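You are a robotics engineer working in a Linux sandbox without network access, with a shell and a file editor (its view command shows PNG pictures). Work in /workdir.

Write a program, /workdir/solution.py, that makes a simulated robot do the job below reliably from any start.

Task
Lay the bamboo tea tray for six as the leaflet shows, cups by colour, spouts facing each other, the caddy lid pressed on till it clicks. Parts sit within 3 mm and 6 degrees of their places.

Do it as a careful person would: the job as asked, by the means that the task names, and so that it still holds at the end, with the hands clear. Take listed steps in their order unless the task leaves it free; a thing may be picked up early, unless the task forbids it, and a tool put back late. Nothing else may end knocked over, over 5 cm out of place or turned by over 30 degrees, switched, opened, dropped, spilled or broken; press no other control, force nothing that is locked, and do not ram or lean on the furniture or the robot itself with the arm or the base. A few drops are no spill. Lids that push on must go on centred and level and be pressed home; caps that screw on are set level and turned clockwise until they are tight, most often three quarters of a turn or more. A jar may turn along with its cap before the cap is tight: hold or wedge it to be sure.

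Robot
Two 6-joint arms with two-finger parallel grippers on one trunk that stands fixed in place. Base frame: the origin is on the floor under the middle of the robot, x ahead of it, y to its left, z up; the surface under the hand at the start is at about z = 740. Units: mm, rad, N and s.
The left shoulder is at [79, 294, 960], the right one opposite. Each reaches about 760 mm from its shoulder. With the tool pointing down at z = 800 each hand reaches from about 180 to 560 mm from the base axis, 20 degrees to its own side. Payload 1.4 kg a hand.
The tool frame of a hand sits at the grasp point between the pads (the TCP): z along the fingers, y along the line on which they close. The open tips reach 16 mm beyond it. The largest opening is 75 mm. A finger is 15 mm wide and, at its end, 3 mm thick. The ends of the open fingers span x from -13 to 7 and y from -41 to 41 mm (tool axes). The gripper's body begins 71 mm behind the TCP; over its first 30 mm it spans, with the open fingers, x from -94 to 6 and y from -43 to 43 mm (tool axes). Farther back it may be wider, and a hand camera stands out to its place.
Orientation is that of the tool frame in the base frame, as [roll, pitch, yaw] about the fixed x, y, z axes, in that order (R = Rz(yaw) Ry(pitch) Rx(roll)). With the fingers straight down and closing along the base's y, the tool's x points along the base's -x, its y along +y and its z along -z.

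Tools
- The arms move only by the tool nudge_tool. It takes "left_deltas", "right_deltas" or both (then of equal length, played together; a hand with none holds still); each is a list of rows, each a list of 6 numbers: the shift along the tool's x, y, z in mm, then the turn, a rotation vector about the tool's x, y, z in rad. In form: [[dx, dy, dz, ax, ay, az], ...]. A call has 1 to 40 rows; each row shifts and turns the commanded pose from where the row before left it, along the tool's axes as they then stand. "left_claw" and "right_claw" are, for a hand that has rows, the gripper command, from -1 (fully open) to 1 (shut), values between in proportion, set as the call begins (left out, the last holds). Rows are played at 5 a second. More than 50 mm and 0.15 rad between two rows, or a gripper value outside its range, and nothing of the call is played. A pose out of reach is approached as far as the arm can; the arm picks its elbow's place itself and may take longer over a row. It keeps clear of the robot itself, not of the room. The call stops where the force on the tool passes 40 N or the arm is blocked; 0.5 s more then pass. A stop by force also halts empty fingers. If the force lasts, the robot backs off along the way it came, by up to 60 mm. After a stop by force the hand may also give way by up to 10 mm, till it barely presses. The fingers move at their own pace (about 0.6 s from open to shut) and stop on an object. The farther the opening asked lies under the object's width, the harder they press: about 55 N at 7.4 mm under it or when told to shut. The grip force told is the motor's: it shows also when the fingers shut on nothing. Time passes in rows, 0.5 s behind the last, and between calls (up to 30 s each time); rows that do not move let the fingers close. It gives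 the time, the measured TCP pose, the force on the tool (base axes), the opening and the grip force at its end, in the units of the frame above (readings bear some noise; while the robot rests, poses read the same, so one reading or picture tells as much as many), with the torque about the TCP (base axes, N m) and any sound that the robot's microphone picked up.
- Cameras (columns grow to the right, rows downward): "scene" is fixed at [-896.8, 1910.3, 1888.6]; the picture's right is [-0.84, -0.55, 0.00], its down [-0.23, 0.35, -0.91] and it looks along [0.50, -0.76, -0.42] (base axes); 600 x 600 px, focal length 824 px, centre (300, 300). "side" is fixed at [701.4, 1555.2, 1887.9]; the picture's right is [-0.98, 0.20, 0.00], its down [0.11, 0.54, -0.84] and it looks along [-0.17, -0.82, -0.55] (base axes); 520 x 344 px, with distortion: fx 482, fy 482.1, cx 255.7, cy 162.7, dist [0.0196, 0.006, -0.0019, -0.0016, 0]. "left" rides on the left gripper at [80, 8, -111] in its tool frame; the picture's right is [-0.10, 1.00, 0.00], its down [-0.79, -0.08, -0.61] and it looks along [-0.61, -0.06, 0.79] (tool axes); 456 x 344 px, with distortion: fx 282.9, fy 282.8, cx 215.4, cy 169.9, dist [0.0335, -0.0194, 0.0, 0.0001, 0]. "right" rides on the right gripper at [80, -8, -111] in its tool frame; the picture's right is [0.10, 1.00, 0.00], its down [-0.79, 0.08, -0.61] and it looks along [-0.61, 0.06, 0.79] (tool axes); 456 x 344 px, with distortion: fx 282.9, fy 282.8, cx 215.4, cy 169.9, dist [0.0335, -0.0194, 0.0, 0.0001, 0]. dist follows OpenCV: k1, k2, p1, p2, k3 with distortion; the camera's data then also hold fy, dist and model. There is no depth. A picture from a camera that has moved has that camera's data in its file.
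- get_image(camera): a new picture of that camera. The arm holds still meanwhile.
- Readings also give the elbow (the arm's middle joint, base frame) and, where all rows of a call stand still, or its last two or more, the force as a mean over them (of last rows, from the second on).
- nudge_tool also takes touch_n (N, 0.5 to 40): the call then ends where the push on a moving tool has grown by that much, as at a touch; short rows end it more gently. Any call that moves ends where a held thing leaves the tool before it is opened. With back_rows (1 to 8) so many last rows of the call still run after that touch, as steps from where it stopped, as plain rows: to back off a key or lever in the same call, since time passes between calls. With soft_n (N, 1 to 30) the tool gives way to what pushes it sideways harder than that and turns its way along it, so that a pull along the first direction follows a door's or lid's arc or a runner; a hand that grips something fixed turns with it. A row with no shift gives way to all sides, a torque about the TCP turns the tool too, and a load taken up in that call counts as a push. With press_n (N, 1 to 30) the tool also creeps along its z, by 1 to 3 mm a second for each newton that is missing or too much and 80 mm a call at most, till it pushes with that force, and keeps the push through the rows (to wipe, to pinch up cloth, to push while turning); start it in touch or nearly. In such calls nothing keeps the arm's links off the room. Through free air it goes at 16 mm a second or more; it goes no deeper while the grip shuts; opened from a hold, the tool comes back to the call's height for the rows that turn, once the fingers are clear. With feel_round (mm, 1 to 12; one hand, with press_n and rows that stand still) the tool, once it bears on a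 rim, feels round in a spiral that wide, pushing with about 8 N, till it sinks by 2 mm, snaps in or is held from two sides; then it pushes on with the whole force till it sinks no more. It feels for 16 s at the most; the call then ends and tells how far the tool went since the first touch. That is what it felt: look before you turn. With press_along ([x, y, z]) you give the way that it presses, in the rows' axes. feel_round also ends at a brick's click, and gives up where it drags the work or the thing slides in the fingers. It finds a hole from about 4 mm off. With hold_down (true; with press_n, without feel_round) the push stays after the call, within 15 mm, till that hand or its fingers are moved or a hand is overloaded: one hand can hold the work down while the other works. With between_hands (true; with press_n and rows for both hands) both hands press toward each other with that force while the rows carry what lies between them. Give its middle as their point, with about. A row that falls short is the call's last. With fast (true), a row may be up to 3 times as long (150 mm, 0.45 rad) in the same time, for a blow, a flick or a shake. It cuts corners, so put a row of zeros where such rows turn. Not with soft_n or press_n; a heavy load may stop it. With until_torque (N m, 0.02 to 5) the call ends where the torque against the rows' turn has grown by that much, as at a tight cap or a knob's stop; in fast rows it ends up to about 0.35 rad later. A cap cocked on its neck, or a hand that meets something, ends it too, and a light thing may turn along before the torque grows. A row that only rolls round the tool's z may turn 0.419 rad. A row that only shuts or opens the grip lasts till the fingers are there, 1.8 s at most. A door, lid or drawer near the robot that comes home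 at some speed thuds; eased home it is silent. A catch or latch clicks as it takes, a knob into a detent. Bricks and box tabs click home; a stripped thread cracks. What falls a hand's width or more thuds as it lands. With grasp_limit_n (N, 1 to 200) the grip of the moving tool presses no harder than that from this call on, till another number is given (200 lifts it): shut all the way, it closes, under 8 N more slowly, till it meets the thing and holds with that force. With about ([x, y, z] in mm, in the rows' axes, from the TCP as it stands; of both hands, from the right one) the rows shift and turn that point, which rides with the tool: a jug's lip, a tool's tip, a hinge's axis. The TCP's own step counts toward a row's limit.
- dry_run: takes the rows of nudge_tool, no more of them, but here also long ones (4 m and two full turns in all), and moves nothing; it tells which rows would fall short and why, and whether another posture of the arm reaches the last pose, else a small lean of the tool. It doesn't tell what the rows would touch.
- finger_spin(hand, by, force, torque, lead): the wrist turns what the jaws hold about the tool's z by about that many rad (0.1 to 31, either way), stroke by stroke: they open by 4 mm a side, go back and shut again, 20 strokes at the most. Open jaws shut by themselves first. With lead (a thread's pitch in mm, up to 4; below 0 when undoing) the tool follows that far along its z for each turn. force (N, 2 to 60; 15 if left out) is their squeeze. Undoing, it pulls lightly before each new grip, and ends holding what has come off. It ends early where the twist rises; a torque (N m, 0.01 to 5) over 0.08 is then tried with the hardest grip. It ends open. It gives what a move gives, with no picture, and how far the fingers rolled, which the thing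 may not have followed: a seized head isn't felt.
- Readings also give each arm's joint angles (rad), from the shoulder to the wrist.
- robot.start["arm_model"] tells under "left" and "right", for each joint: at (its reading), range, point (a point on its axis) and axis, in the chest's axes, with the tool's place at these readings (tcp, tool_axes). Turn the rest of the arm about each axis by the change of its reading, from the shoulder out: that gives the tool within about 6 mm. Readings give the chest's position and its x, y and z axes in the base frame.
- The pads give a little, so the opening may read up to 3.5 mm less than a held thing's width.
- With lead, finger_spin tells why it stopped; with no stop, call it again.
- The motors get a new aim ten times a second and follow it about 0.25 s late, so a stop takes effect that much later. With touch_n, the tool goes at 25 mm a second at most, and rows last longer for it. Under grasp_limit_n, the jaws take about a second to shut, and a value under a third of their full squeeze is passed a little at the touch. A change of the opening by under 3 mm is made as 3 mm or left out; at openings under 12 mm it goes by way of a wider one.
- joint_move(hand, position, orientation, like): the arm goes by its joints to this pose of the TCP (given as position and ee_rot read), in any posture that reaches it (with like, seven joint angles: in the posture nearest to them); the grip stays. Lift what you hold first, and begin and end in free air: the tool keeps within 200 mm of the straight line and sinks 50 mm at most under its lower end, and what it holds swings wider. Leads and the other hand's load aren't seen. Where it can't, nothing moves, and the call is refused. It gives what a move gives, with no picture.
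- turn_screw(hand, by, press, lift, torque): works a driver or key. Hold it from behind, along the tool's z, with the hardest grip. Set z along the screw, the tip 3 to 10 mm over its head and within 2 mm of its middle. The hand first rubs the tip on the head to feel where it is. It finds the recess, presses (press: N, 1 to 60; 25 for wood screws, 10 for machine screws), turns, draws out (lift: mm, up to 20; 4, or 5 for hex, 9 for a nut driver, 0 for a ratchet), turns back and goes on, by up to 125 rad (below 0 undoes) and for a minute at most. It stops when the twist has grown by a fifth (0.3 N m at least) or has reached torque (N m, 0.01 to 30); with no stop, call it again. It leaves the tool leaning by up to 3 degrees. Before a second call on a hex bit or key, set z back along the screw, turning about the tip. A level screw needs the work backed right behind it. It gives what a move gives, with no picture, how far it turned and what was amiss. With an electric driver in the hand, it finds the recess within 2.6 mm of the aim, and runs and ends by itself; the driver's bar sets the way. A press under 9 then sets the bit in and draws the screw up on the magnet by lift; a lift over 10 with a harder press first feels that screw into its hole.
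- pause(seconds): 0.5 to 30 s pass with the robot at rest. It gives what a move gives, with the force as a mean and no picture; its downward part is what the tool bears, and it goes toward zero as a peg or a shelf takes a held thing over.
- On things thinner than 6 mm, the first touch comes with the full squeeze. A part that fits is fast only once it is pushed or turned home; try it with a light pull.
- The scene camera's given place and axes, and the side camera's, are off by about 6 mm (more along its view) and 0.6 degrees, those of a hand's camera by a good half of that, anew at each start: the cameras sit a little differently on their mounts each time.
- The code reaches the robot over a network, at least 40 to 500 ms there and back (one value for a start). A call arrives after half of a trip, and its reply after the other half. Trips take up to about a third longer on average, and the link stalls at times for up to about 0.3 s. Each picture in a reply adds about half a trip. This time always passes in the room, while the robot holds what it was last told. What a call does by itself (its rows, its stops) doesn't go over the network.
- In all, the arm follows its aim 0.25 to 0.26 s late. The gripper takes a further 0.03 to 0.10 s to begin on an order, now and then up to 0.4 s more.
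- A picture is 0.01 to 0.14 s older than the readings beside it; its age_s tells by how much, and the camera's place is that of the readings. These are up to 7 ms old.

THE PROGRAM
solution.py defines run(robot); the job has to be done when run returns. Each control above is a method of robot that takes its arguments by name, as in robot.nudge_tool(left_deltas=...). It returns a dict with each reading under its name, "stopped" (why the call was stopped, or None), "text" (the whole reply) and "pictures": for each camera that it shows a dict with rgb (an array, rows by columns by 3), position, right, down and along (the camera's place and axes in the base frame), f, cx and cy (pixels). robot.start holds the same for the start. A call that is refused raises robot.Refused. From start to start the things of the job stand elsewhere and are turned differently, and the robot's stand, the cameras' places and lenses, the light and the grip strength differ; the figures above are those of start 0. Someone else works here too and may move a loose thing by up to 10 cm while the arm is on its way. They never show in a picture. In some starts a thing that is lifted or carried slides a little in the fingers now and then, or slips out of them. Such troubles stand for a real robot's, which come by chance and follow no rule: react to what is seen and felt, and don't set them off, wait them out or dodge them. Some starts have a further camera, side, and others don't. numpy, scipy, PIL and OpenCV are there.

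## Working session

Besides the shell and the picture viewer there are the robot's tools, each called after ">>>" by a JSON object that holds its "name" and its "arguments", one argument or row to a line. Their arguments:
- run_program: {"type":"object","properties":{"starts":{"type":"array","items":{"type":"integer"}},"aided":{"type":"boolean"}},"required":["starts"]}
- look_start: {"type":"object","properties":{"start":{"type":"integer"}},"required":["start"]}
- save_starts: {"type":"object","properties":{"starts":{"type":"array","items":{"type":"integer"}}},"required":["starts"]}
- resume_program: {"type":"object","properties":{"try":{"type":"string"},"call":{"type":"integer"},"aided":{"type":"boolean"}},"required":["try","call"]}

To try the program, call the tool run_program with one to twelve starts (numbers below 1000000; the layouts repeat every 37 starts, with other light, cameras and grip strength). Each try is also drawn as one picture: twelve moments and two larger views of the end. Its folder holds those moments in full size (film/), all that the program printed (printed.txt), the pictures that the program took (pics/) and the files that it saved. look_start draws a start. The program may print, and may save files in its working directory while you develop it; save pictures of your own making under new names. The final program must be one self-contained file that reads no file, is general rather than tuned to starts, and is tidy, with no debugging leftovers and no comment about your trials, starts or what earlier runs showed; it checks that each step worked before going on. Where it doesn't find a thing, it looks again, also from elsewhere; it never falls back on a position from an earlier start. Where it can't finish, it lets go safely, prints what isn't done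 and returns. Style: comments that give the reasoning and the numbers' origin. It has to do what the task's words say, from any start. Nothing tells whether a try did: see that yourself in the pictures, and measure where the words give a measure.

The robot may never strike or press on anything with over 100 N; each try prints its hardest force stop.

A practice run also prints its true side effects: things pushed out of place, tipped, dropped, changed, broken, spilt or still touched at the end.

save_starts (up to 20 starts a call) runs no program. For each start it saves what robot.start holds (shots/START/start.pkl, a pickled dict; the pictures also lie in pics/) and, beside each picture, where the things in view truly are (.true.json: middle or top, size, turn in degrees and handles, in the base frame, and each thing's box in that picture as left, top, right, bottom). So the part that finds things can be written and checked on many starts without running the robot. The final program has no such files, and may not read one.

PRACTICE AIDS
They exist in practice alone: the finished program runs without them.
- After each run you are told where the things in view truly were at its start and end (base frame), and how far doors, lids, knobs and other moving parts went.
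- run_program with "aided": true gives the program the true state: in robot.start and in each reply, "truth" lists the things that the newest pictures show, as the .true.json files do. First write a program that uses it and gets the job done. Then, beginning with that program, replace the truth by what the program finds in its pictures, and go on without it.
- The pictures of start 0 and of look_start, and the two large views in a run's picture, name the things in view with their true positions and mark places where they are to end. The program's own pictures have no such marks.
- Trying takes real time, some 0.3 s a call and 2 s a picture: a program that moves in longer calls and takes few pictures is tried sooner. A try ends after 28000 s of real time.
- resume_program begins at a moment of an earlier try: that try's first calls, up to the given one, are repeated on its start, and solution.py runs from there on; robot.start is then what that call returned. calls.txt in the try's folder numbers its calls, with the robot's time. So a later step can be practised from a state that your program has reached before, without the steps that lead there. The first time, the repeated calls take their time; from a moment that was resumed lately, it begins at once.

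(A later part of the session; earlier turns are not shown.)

```bash
cd /workdir; cat src/30_shapes.py src/35_parts.py src/40_seeing.py
```

```text
# ---------------------------------------------------------------------------
# Shapes. Each tells which of its edges an eye can see (points and directions,
# in its own frame) and which points it hides from that eye.
# ---------------------------------------------------------------------------

def strokes(corners, spacing):
    """Points and directions along a polyline."""
    points, directions = [], []
    for a, b in zip(corners, corners[1:]):
        length = np.linalg.norm(b - a)
        count = max(1, round(length / spacing))
        points.append(a + (np.arange(count)[:, None] + 0.5) / count * (b - a))
        directions.append(np.tile((b - a) / length, (count, 1)))
    return np.vstack(points), np.vstack(directions)


class Turned:
    """A body of revolution, with tubes for a spout or a handle.

    The profile lists (radius, height) from the middle of the bottom, up the
    outside and down the inside. `marks` are its corners that show as lines
    even against the body itself. A tube lists (x, height, radius)."""

    signed = False

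    def __init__(self, profile, marks=(), tubes=()):
        self.profile, self.marks = np.array(profile, float), list(marks)
        self.tubes = [np.array(tube, float) for tube in tubes]
        step = np.diff(self.profile, axis=0)
        self.normals = step[:, ::-1] * [1, -1] / np.linalg.norm(step, axis=1)[:, None]
        self.radius, self.height = self.profile.max(0)
        self.extent = max([self.radius] + [(abs(t[:, 0]) + t[:, 2]).max() for t in self.tubes])
        self.middle = UP * self.height / 2
        self.ball = math.hypot(self.extent, self.height / 2)
        beads = [strokes(tube, 4.0)[0] for tube in self.tubes]
        self.beads = np.vstack(beads) if beads else np.zeros((0, 3))
        # For keeping clear: rings (x, radius, height) that make up the top, the underside and the whole outside.
        r, z = self.profile.T
        wider = r[:, None] < r
        self.tops = np.array([(0, r[i], z[i]) for i in range(len(r)) if not (wider[i] & (z >= z[i] - 1)).any()]
                             + [(x, radius, height + radius) for x, height, radius in self.beads[::2]])
        self.undersides = np.array([(0, r[i], z[i]) for i in range(len(r)) if not (wider[i] & (z <= z[i])).any()]
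                                   + [(x, radius, height - radius) for x, height, radius in self.beads[::2]])
        outside = self.profile[1:z.argmax() + 1]
        self.rings = np.array([(0, *ring) for ring in np.vstack([outside, strokes(outside, 12.0)[0]])]
                              + [(x, radius, height) for x, height, radius in self.beads[::2]])

    @functools.cache
    def plain(self):
        """The body without its tubes."""
        return Turned(self.profile, self.marks)

    def columns(self, there):
        """Upright cylinders (x, y, top, radius) round the body in this pose."""
        lean = lean_of(there)
        x, radius, height = (self.tops if lean < 0.15 else self.rings).T
        middles = apply(there, np.column_stack([x, 0 * x, height]))
        return np.column_stack([middles + np.outer(radius * math.sin(lean), UP), radius])

    def balls(self, there):
        """Spheres (x, y, z, radius) whose lowest points lie on the body's underside in this pose."""
        lean = lean_of(there)
        x, radius, height = (self.undersides if lean < 0.15 else self.rings).T
        middles = apply(there, np.column_stack([x, 0 * x, height]))
        return np.column_stack([middles + np.outer(radius * (1 - math.sin(lean)), UP), radius])

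    def lowest(self, there):
        balls = self.balls(there)
        return (balls[:, 2] - balls[:, 3]).min()

    def crossings(self, points, eye):
        """Where the lines from points (0) to the eye (1) cross the body; nan where they don't."""
        way = eye - points
        r0, z0 = self.profile[:-1].T
        dr, dz = np.diff(self.profile, axis=0).T
        dz = np.where(np.abs(dz) < 0.02, 0.02, dz)  # a flat face is taken as a very blunt cone
        there = r0 + (points[:, 2:] - z0) * dr / dz
        growth = way[:, 2:] * dr / dz
        a = (way[:, :2] ** 2).sum(1)[:, None] - growth ** 2
        b = (way[:, :2] * points[:, :2]).sum(1)[:, None] - there * growth
        c = (points[:, :2] ** 2).sum(1)[:, None] - there ** 2
        with np.errstate(invalid="ignore", divide="ignore"):
            root = np.sqrt(b * b - a * c)
            roots = np.stack([(root - b) / a, (-root - b) / a])
            share = (points[:, 2:] + roots * way[:, 2:] - z0) / dz
            return np.hstack(np.where((share >= 0) & (share <= 1), roots, np.nan))

    def hides(self, points, eye):
        hidden = (np.abs(self.crossings(points, eye) - 0.5) < 0.5).any(1)
        if self.tubes:
            way = eye - points
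            way /= np.linalg.norm(way, axis=1)[:, None]
            to_bead = self.beads[:, [0, 0, 1]] * [1, 0, 1] - points[:, None]
            along = np.maximum((to_bead * way[:, None]).sum(2), 0)
            hidden |= ((to_bead ** 2).sum(2) - along ** 2 < (0.9 * self.beads[:, 2]) ** 2).any(1)
        return hidden

    def edges(self, eye, spacing):
        (r, z), (nr, nz) = self.profile.T, self.normals.T
        out, bearing = max(math.hypot(eye[0], eye[1]), 1e-6), math.atan2(eye[1], eye[0])
        lift = nz * (eye[2] - z[:-1]) - nr * r[:-1]  # a face is seen where nr * out * cos + lift > 0
        points, directions, outward, marked = [], [], [], []
        for i in range(1, len(r) - 1):
            ring = circle(max(10, int(2 * math.pi * r[i] / spacing)))
            seen = np.outer(ring[:, :2] @ eye[:2], nr[i - 1:i + 1]) + lift[i - 1:i + 1] > 0
            ring = ring[seen.any(1) if i in self.marks else seen[:, 0] != seen[:, 1]]
            normal = self.normals[i - 1] + self.normals[i]
            normal /= np.linalg.norm(normal)
            points.append(ring * r[i] + UP * z[i])
            directions.append(ring[:, [1, 0, 2]] * [-1, 1, 0])
            outward.append(ring * normal[0] + UP * normal[1])
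            marked += [i in self.marks] * len(ring)
        for i in np.flatnonzero(np.abs(lift) < np.abs(nr) * out):
            half = math.acos(-lift[i] / (nr[i] * out))
            for angle in (bearing - half, bearing + half):
                spoke = np.array([math.cos(angle), math.sin(angle), 0])
                line, along = strokes(self.profile[i:i + 2] @ [spoke, UP], spacing)
                points.append(line)
                directions.append(along)
                outward.append(np.tile(spoke * nr[i] + UP * nz[i], (len(line), 1)))
                marked += [False] * len(line)
        for tube in self.tubes:
            line, along = strokes(tube, spacing)
            middle, along = line[:, [0, 0, 1]] * [1, 0, 1], along[:, [0, 0, 1]] * [1, 0, 1]
            across = np.cross(along, eye - middle)
            across /= np.linalg.norm(across, axis=1)[:, None]
            for side in (across, -across):
                points.append(middle + side * line[:, 2:])
                directions.append(along)
                outward.append(side)
                marked += [False] * len(line)
        points, directions = np.vstack(points), np.vstack(directions)
        clear = points + 0.15 * np.vstack(outward)
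        keep = ~self.hides(clear, eye) & (np.array(marked) | np.isnan(self.crossings(clear, eye)).all(1))
        return points[keep], directions[keep]


class Tray:
    """The tray; x runs to the leaflet's right and y to its far side.

    Its edges are signed: the brighter side lies to the left of their direction."""

    signed = True
    HALF = np.array([150.0, 138.0])
    RIM_WIDTH, RIM, DECK, FLOOR, SKIRT = 6.1, 24.9, 22.0, 16.2, 17.7
    # (x, y, radius) of the recesses: pot, pitcher, caddy, then the stands' middle and near row.
    RECESSES = np.array([(-84, 82, 22.45), (30, 82, 19.45), (115, 102, 22.45),
                         (-92, -15, 18.45), (0, -15, 18.45), (92, -15, 18.45),
                         (-92, -97, 18.45), (0, -97, 18.45), (92, -97, 18.45)])
    HOLDER = (118.0, 44.0)
    middle, ball = UP * 12, 205.0

    def hides(self, points, eye):
        share = (self.RIM - points[:, 2:]) / (eye[2] - points[:, 2:])
        through = (points + share * (eye - points))[:, :2]
        return (points[:, 2] < self.FLOOR - 4) & (np.abs(through) < self.HALF).all(1)

    def edges(self, eye, spacing):
        pieces = []
        for normal in circle(4).round():
            along = np.cross(normal, UP)
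            half, length = np.abs(normal[:2]) @ self.HALF, np.abs(along[:2]) @ self.HALF - 12
            # Of the dark rim's two walls the one turned to the eye shows its lower end.
            outer = normal * half + UP * (self.SKIRT if eye @ normal > half else self.RIM)
            inner = normal * (half - self.RIM_WIDTH) + UP * (
                self.DECK if eye @ normal < half - self.RIM_WIDTH else self.RIM)
            pieces.append(strokes([outer - length * along, outer + length * along], 2 * spacing))
            pieces.append(strokes([inner + length * along, inner - length * along], 2 * spacing))
        for x, y, radius in self.RECESSES:
            ring = circle(max(12, int(2 * math.pi * radius / spacing)))
            view = eye - [x, y, self.DECK]
            facing = ring @ view / np.linalg.norm(view)
            # The far wall is a dark crescent; the floor is brighter than the deck.
            for part, height, way in ((ring[facing < -0.3], self.DECK, 1), (ring[facing < -0.3], self.FLOOR, -1),
                                      (ring[facing > 0.05], self.DECK, -1)):
                pieces.append((part * radius + [x, y, height], way * np.cross(part, UP)))
        return np.vstack([p for p, _ in pieces]), np.vstack([d for _, d in pieces])


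class Fingers:
    """The black fingers as the hand's camera sees them, measured in its pictures.

    Rows are (x, y, z) in the tool frame, y counted from a finger's inner face."""

    signed = True
    BACK = np.array([(5.91, 2.87, 14), (5.81, 4.16, 7), (6.02, 5.3, 0), (5.07, 6.88, -6),
                     (7.78, 8.66, -20), (6.05, 17.08, -35), (6.71, 20.06, -44), (6, 24, -59)])
    FRONT = np.array([(-10.44, 0, 10), (-17.73, 0, 2), (-23.41, 0, -7), (-35.64, 1.19, -18),
                      (-45.68, 1.73, -30), (-60.46, 3.51, -42), (-94, 0, -58)])
    TIP = np.array([(5, 0, 16.6), (5, 2.4, 16.6)])

    def __init__(self, width):
        self.width = width

    def placed(self, points, side):
        return (points + [0, self.width / 2, 0]) * [1, side, 1]

    def edges(self, eye, spacing):
        pieces = []
        for side in (1, -1):
            pieces.append(strokes(self.placed(self.BACK[:-1], side)[::side], 4.0))
            pieces.append(strokes(self.placed(self.TIP, side)[::side], 1.0))
            if self.width > 30:
                pieces.append(strokes(self.placed(self.FRONT[:-1], side)[::-side], 4.0))
        return np.vstack([p for p, _ in pieces]), np.vstack([d for _, d in pieces])

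    def balls(self):
        """Spheres (x, y, z, radius) that cover both fingers."""
        balls = []
        for z in (15, 10, 3, -6, -17, -30, -44, -58):
            thickness = np.interp(-z, -self.BACK[:, 2], self.BACK[:, 1])
            front, radius = np.interp(-z, [-16, *-self.FRONT[:, 2]], [-5, *self.FRONT[:, 0]]), thickness / 2
            count = 2 + int((6 - front) / max(8, thickness))
            for share in np.linspace(0, 1, count):
                size = max(1.5, radius * (1 - 0.6 * share))  # the fingers thin out toward their front edge
                balls += [(6 - size + share * (front - 6 + 2 * size), side * (self.width / 2 + size), z, size)
                          for side in (1, -1)]
        # Each finger is mounted on a plate as long as the gripper's body.
        balls += [(x, side * (self.width / 2 + 15), -64, 12) for x in range(-84, 0, 16) for side in (1, -1)]
        return np.array(balls)

    def slabs(self):
        """Convex slices that together fill both fingers."""
        levels = [np.vstack([self.TIP, (-4, 0, 15)])]
        for x, y, z in self.BACK[1:]:
            front = np.interp(-z, -self.FRONT[:, 2], self.FRONT[:, 0])
            levels.append(np.array([(x, y, z), (x, 0, z), (front, 0, z)]))
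        return [self.placed(np.vstack(pair), side) for pair in zip(levels, levels[1:]) for side in (1, -1)]


# ---------------------------------------------------------------------------
# The tea set. Its sizes were fitted to its edges in close pictures from all sides.
# ---------------------------------------------------------------------------

TEAPOT = Turned([(0, 0), (20.2, 0), (20.4, 5), (24.6, 9.2), (28.8, 17.1), (29.4, 28), (29.8, 40.9), (28.6, 52.8),
                 (25, 61.9), (20.7, 61.3), (21, 54), (25, 35), (20, 10), (0, 8)], marks=[9],
                tubes=[[(-28.1, 49.7, 3.5), (-44.6, 52.4, 3.5), (-51.1, 49.5, 3.5), (-54, 42.9, 3.4),
                        (-53.8, 32.1, 3.3), (-49.7, 26, 3.4), (-44.1, 24, 3.4), (-29.1, 21.5, 3.4)],
                       [(30, 28.8, 6), (42.9, 38.1, 5), (49.8, 55.3, 3.5)]])
INFUSER = Turned([(0, 0), (18.7, 0), (19.5, 42), (24.4, 42.6), (24.5, 44.3), (18.5, 44.3), (18, 1), (0, 1)],
                 marks=[4, 5])
TEAPOT_LID = Turned([(0, 0), (15.8, 0), (15.9, 7.4), (24.9, 7.4), (24.9, 9.8), (17.1, 14), (4.5, 17.1), (4.5, 20.1),
                     (7.4, 22.1), (7.3, 28.1), (5, 30.7), (0, 31.1)])
PITCHER = Turned([(0, 0), (17.5, 0), (17.5, 6.1), (24.7, 9.8), (26.8, 16.3), (26.8, 38), (27.1, 58), (24, 58),
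                  (24, 18), (0, 10)], marks=[7],
                 tubes=[[(-25, 48.8, 2.7), (-38.8, 49.9, 2.8), (-45.4, 46.6, 2.8), (-46.1, 35.9, 3.1),
                         (-44.6, 27.2, 3.1), (-38.2, 23.1, 2.7), (-26, 22.2, 2.7)],
                        [(25.9, 40.1, 3.9), (38.8, 55.4, 3.2)]])
STRAINER = Turned([(0, 0), (15.9, 0), (20.8, 4), (22.7, 9), (28.1, 9), (28.4, 18.3), (27.4, 18.3), (27.4, 10.1),
                   (21.5, 10.1), (19.5, 4.1), (15, 1.1), (0, 1)], marks=[5])
CADDY = Turned([(0, 0), (21, 0), (21.8, 33.5), (21.7, 45.7), (21.7, 54), (19.2, 54), (19.1, 63.8), (18.4, 63.8),
                (18.4, 2), (0, 2)], marks=[2, 3, 7])
CADDY_LID = Turned([(0, 0), (22.7, 0), (23, 13.1), (20.9, 14.5), (0, 14.5)])
BRUSH = Turned([(0, 0), (7.7, 0), (7.7, 42.7), (8.1, 43), (8.1, 49.4), (7.6, 49.7), (10.6, 70.8), (7.7, 80.6),
                (3.4, 84.4), (0, 85.9)], marks=[3, 4])
BRUSH_STAND = Turned([(0, 0), (23.8, 0), (23.8, 4.3), (13.7, 4.3), (13.8, 21.2), (9.7, 21.2), (9.7, 5), (0, 5)])
HOLDER = Turned([(0, 0), (12.45, 0), (12.45, 15.3), (8.55, 15.3), (8.55, 0.5), (0, 0.5)], marks=[3])
STAND = Turned([(0, 0), (17, 0), (17, 7), (28, 7.2), (28, 15.15), (27.3, 16), (15.6, 16), (13.9, 14.6), (13.9, 11.2),
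                (0, 11.2)], marks=[4, 7, 8])
CUP = Turned([(0, 0), (11.6, 0), (12.4, 7.4), (17.8, 11.2), (22.5, 14), (23.5, 32.1), (25, 35.6), (23.4, 36.9),
              (22.3, 36), (21, 16), (14, 11), (0, 10)])

# Colours against the table's, as logarithms: red over green, blue over green, brightness.
< truncated lines 264-266 >
...0.04, 0.3)),
    "bamboo": ((0.08, -0.15, -0.1), (0.035, 0.07, 0.3)),
    "walnut": ((0.08, 0.06, -0.75), (0.05, 0.065, 0.25)),
    "clay": ((0.26, 0.04, -0.6), (0.07, 0.06, 0.45)),
    "grey": ((-0.14, 0.18, -0.2), (0.03, 0.05, 0.45)),
    "green": ((-0.43, -0.02, -0.5), (0.12, 0.08, 0.35)),
    "blue": ((-0.32, 0.55, -0.66), (0.14, 0.15, 0.35)),
    "red": ((0.72, 0.0, -0.9), (0.17, 0.1, 0.4)),
    "gold": ((0.08, -0.53, -0.35), (0.07, 0.13, 0.35)),
}

# discs: level cuts (height, radius) through the part that show its colour from any side.
# tips, width: how high above its foot the fingertips go, and how wide it is in the grip.
Kind = namedtuple("Kind", "shape colour count discs tips width")
KINDS = {
    "teapot": Kind(TEAPOT, "clay", 1, [(12, 26), (58, 25)], 28, 59.5),
    "infuser": Kind(INFUSER, "grey", 1, [(44, 24)], 38, 49),
    "teapot lid": Kind(TEAPOT_LID, "clay", 1, [(11, 25)], 19.5, 14.5),
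    "pitcher": Kind(PITCHER, "grey", 1, [(12, 25), (57, 25)], 38, 54),
    "strainer": Kind(STRAINER, "grey", 1, [(15, 28)], 9.5, 56.5),
    "caddy": Kind(CADDY, "red", 1, [(2, 21), (63, 19)], 36, 43.5),
    "caddy lid": Kind(CADDY_LID, "gold", 1, [(8, 22)], 3.5, 45.5),
    "brush": Kind(BRUSH, "walnut", 1, [(21, 9)], 34, 18),
    "brush stand": Kind(BRUSH_STAND, "walnut", 1, [(4, 23)], 8, 27.5),
    "stand": Kind(STAND, "walnut", 6, [(13, 28)], 7.3, 56),
    "green cup": Kind(CUP, "green", 2, [(14, 21), (35, 24)], 24, 50),
    "white cup": Kind(CUP, "grey", 2, [(14, 21), (35, 24)], 24, 50),
    "blue cup": Kind(CUP, "blue", 2, [(14, 21), (35, 24)], 24, 50),
}


# ---------------------------------------------------------------------------
# Seeing: poses and the arms' errors are fitted to the edges in the pictures.
# ---------------------------------------------------------------------------

def small(error):
    return pose(error[:3], rot(error[3:]))


class Thing:
    """Something with a shape and a pose.

    `rest` is counted from the tool while a `hand` holds it, from the `tray` while it rides on that."""

    def __init__(self, name, shape, rest=None, spread=(1,) * 6, hand=None, tray=None):
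        self.name, self.shape, self.hand, self.tray = name, shape, hand, tray
        self.doubted = False  # a picture did not show it where it was
        self.false_alarms = 0
        self.put(rest, spread)

    def put(self, rest, spread):
        self.rest, self.error = rest, Unknown(spread)

    def pose(self, tool=None):
        own = self.rest @ small(self.error.value)
        if self.hand:
            return (self.hand.tool() if tool is None else tool) @ own
        return self.tray.pose() @ own if self.tray else own

    def move(self, there, spread, hand=None, tray=None):
        """Note that it is at this pose of the base frame, and with what it moves from now on."""
        self.hand, self.tray = hand, tray
        self.put(inverse(hand.tool() if hand else tray.pose() if tray else np.eye(4)) @ there, spread)


class Picture:
    """A hand camera's picture, with the joint readings at which it was taken."""

    BODY_ROW = 255  # from this row on the gripper's body is in the way
    # What the calibration leaves unexplained: errors of the joints, and a shift.
    SLACK = np.array([0.0025, 0.0015, 0.0015, 0.002, 0.003, 0.003, 0.1, 0.1, 0.1])

    def __init__(self, arm, data):
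        self.arm, self.rgb = arm, data["rgb"]
        self.smooth = cv2.GaussianBlur(self.rgb.astype(np.float32), (0, 0), 0.7)
        self.focal, self.centre = np.array([data["f"], data["fy"]]), np.array([data["cx"], data["cy"]])
        self.distortion = data["dist"][:2]
        self.q = arm.q
        self.slack = Unknown(self.SLACK)
        self.fingers = Thing("fingers", Fingers(arm.width), np.eye(4), hand=arm)
        self.mask()

    def tool(self):
        return self.arm.tool_at(self.q, self.slack.value)

    def camera(self):
        return self.tool() @ self.arm.mount()

    def project(self, points):
        """Pixels of points given in the camera's frame."""
        flat = points[..., :2] / np.maximum(points[..., 2:], 1.0)
        square = np.minimum((flat * flat).sum(-1, keepdims=True), 1.5)
        return flat * (1 + square * (self.distortion[0] + square * self.distortion[1])) * self.focal + self.centre

    def mask(self):
        """Mark the pixels that show the room rather than the hand, the robot's platform or the picture's border."""
        self.free = np.zeros(self.rgb.shape[:2], np.uint8)
        self.free[3:self.BODY_ROW, 3:-3] = 1
        rows, columns = np.indices(self.free.shape)
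        # The platform lies on one side of the plane through the eye and its front edge.
        camera = self.camera()
        x, y, z = np.cross(PLATFORM - camera[:3, 3], [0, 1, 0]) @ camera[:3, :3]
        self.free[x * (columns - self.centre[0]) / self.focal[0] + y * (rows - self.centre[1]) / self.focal[1] + z < 0] = 0
        for slab in self.fingers.shape.slabs():
            pixels = self.project(apply(inverse(self.arm.mount()), slab))
            cv2.fillConvexPoly(self.free, cv2.convexHull(pixels.round().astype(np.int32)), 0)
        self.free = cv2.erode(self.free, np.ones((5, 5), np.uint8))

    def shows(self, pixels):
        rows, columns = self.free.shape
        at = np.clip(np.rint(pixels), 0, [columns - 1, rows - 1]).astype(int)
        return self.free[at[..., 1], at[..., 0]] > 0

    def colours(self, pixels, image=None):
        pixels = pixels.astype(np.float32)
        return cv2.remap(self.smooth if image is None else image, pixels[..., 0], pixels[..., 1],
                         cv2.INTER_CUBIC, borderMode=cv2.BORDER_REPLICATE)

    def from_above(self, xs, ys, height):
        """The pixels of a level grid at this height, where it is in view, and how far away."""
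        view = inverse(self.camera()).astype(np.float32)
        seen = (xs[:, None, None] * view[:3, 0] + ys[None, :, None] * view[:3, 1]
                + np.float32(height) * view[:3, 2] + view[:3, 3])
        pixels = self.project(seen)
        return pixels, self.shows(pixels) & (seen[..., 2] > 30), np.linalg.norm(seen, axis=2)

    def tints(self):
        """For each colour in COLOURS, how likely each pixel is of it."""
        light = np.log(cv2.pyrDown(self.rgb).astype(np.float32) + 12) - self.arm.table_colour
        shade = np.stack([light[..., 0] - light[..., 1], light[..., 2] - light[..., 1], light.mean(2)], -1)
        odds = {name: (1 + (((shade - np.float32(mean)) / np.float32(spread)) ** 2).sum(2) / 6) ** -4.5
                / math.prod(spread) for name, (mean, spread) in COLOURS.items()}
        total = sum(odds.values()) + 1.0  # one more share stands for any other colour
        return {name: share / total for name, share in odds.items()}

    def tint(self, colour, pixels):
        return self.colours(pixels.reshape(-1, pixels.shape[-2], 2) / 2, self.tints[colour]).reshape(pixels.shape[:-1])

    def unhidden(self, points, others, tool):
        """Which of these points (camera frame) have none of the other things in front of them."""
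        view = inverse(tool @ self.arm.mount())
        clear = np.ones(len(points), bool)
        lengths = np.linalg.norm(points, axis=1)
        for other in others:
            there = view @ other.pose(tool)
            middle = apply(there, other.shape.middle)
            along = np.minimum(points @ middle / lengths, lengths)
            near = clear & (middle @ middle - along * (2 * points @ middle / lengths - along) < other.shape.ball ** 2)
            if near.any():
                back = inverse(there)
                clear[near] = ~other.shape.hides(apply(back, points[near]), back[:3, 3])
        return clear

    def outline(self, thing, scene=()):
        """The thing's visible edge points in its own frame, their pixels and the edges' normals there."""
        tool = self.tool()
        there = inverse(tool @ self.arm.mount()) @ thing.pose(tool)
        eye = inverse(there)[:3, 3]
        if thing is not self.fingers:
            x, y, z = apply(there, thing.shape.middle)
            if z < -thing.shape.ball or max(abs(x) - 0.87 * z, -y - 0.61 * z, y - 0.33 * z) > 1.4 * thing.shape.ball:
                return np.zeros((0, 3)), np.zeros((0, 2)), np.zeros((0, 2))
        points, directions = thing.shape.edges(eye, max(2.0, np.linalg.norm(eye) / 80))
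        seen = apply(there, points)
        pixels = self.project(seen)
        along = self.project(seen + 0.5 * directions @ there[:3, :3].T) - pixels
        normals = along[:, ::-1] * [1, -1] / (np.linalg.norm(along, axis=1)[:, None] + 1e-9)
        keep = seen[:, 2] > 30
        if thing is not self.fingers:
            keep &= self.shows(pixels)
            keep[keep] = self.unhidden(seen[keep], [other for other in scene if other is not thing], tool)
        return points[keep], pixels[keep], normals[keep]

    def edges_near(self, pixels, normals, reach, signed):
        """Offset along each normal to the best edge within `reach` pixels, and its contrast."""
        pitch = 0.5 if reach < 8 else 1.0
        steps = np.arange(-reach - 2, reach + 2.01, pitch)
        spots = pixels[:, None] + steps[:, None] * normals[:, None]
        beside = 1.2 * normals[:, None, ::-1] * [1, -1]
        colours = (self.colours(spots - beside) + self.colours(spots) + self.colours(spots + beside)) / 3
        slope = (colours[:, 2:] - colours[:, :-2]) / (2 * pitch)
        light = slope.mean(2)
        # Changes of hue count more than those of brightness, which shadows cause too.
        strength = light if signed else np.sqrt(light ** 2 + 3 * ((slope - light[..., None]) ** 2).mean(2))
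        level = colours[:, 1:-1].mean(2) + 25
        steps, rows = steps[1:-1], np.arange(len(pixels))
        inner = strength[:, 1:-1]
        peaks = (inner >= strength[:, 2:]) & (inner > strength[:, :-2]) & (inner > 0)
        merit = np.sqrt(np.abs(inner) / level[:, 1:-1]) * np.exp(-0.7 * (steps[1:-1] / reach) ** 2) * peaks
        best = merit.argmax(1) + 1
        before, top, after = strength[rows, best - 1], strength[rows, best], strength[rows, best + 1]
        offsets = steps[best] + pitch * np.clip(0.5 * (before - after) / (before - 2 * top + after - 1e-9), -1, 1)
        return offsets, np.where(peaks.any(1), top / level[rows, best], 0.0)

    def match(self, thing, scene, reach):
        """Edge points of a thing with their offsets from the picture's edges and their weights."""
        points, pixels, normals = self.outline(thing, scene)
        if not len(points):
            return points, normals, np.zeros(0), np.zeros(0)
        offsets, contrast = self.edges_near(pixels, normals, reach, thing.shape.signed)
        weights = contrast ** 2 / (contrast ** 2 + 0.03 ** 2)  # the table's grain stays under 0.03
        if thing is not self.fingers:
            weights *= self.shows(pixels + offsets[:, None] * normals)
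        return points, normals, offsets, weights

    def bears_out(self, thing, scene):
        """The pixels of the thing's outline, and for each a share from 0 to 1 of an edge right on it."""
        points, _, offsets, weights = self.match(thing, scene, 2.5)
        pixels = self.project(apply(inverse(self.camera()) @ thing.pose(self.tool()), points))
        return pixels, weights * np.exp(-0.5 * (offsets / 0.9) ** 2)

    def camera_motions(self, unknowns):
        """How the camera moves, in its own frame, for each component of these unknowns."""
        back, motions = inverse(self.camera()), {}
        for unknown in (self.arm.mount_error, self.arm.joint_error, self.slack):
            if unknown in unknowns:
                columns = []
                for i, value in enumerate(unknown.value):
                    unknown.value[i] = value + 1e-5
                    step = back @ self.camera()
                    unknown.value[i] = value
                    columns.append(np.concatenate([step[:3, 3], turn_of(step[:3, :3])]) / 1e-5)
                motions[unknown] = np.array(columns).T
        return motions


def fit(pictures, things, unknowns, reaches, scene=(), fingers=False):
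    """Adjust the unknowns until the things' edges lie on those in the pictures.

    One robust Gauss-Newton step is made for each search reach (pixels).
    Returns each unknown's standard deviations."""
    ends = np.cumsum([len(unknown.value) for unknown in unknowns])
    slots = {unknown: slice(end - len(unknown.value), end) for unknown, end in zip(unknowns, ends)}
    for reach in reaches:
        scale = max(0.5, reach / 4)
        stiffness = np.concatenate([unknown.spread for unknown in unknowns]) ** -2.0
        normal = np.diag(stiffness)
        pull = stiffness * np.concatenate([unknown.mean - unknown.value for unknown in unknowns])
        for picture in pictures:
            tool, motions = picture.tool(), None
            view = inverse(tool @ picture.arm.mount())
            for thing in list(things) + [picture.fingers] * fingers:
                points, normals, offsets, weights = picture.match(thing, scene, reach)
                if len(points) < 4:
                    continue
                motions = picture.camera_motions(slots) if motions is None else motions
                seen = apply(view @ thing.pose(tool), points)
                slope = normals * picture.focal / seen[:, 2:]
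                slope = np.column_stack([slope, -(slope * seen[:, :2]).sum(1) / seen[:, 2]])
                by_camera = -np.hstack([slope, np.cross(seen, slope)])
                blocks = {unknown: by_camera @ motion for unknown, motion in motions.items()
                          if thing.hand is None or unknown is picture.arm.mount_error}
                for moved in (thing, thing.tray):
                    if moved and moved.error in slots:
                        there = view @ moved.pose(tool)
                        along = slope @ there[:3, :3]
                        turned = np.cross(apply(inverse(there), seen), along)
                        blocks[moved.error] = np.hstack([along @ rot(moved.error.value[3:]).T, turned])
                weights = weights / (1 + (offsets / scale) ** 2) ** 2 / (1.5 * scale) ** 2
                for one, a in blocks.items():
                    pull[slots[one]] += a.T @ (weights * offsets)
                    for other, b in blocks.items():
                        normal[slots[one], slots[other]] += (a.T * weights) @ b
        step = np.linalg.solve(normal, pull)
        for unknown in unknowns:
            unknown.value += step[slots[unknown]]
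    deviations = np.sqrt(np.diag(np.linalg.inv(normal)))
    return {unknown: deviations[slots[unknown]] for unknown in unknowns}


def support(pictures, thing, scene=()):
    """How many of the thing's edge points have an edge on them, and how many are in view."""
    borne = [picture.bears_out(thing, scene)[1] for picture in pictures]
    return sum(shares.sum() for shares in borne), sum(len(shares) for shares in borne)
```

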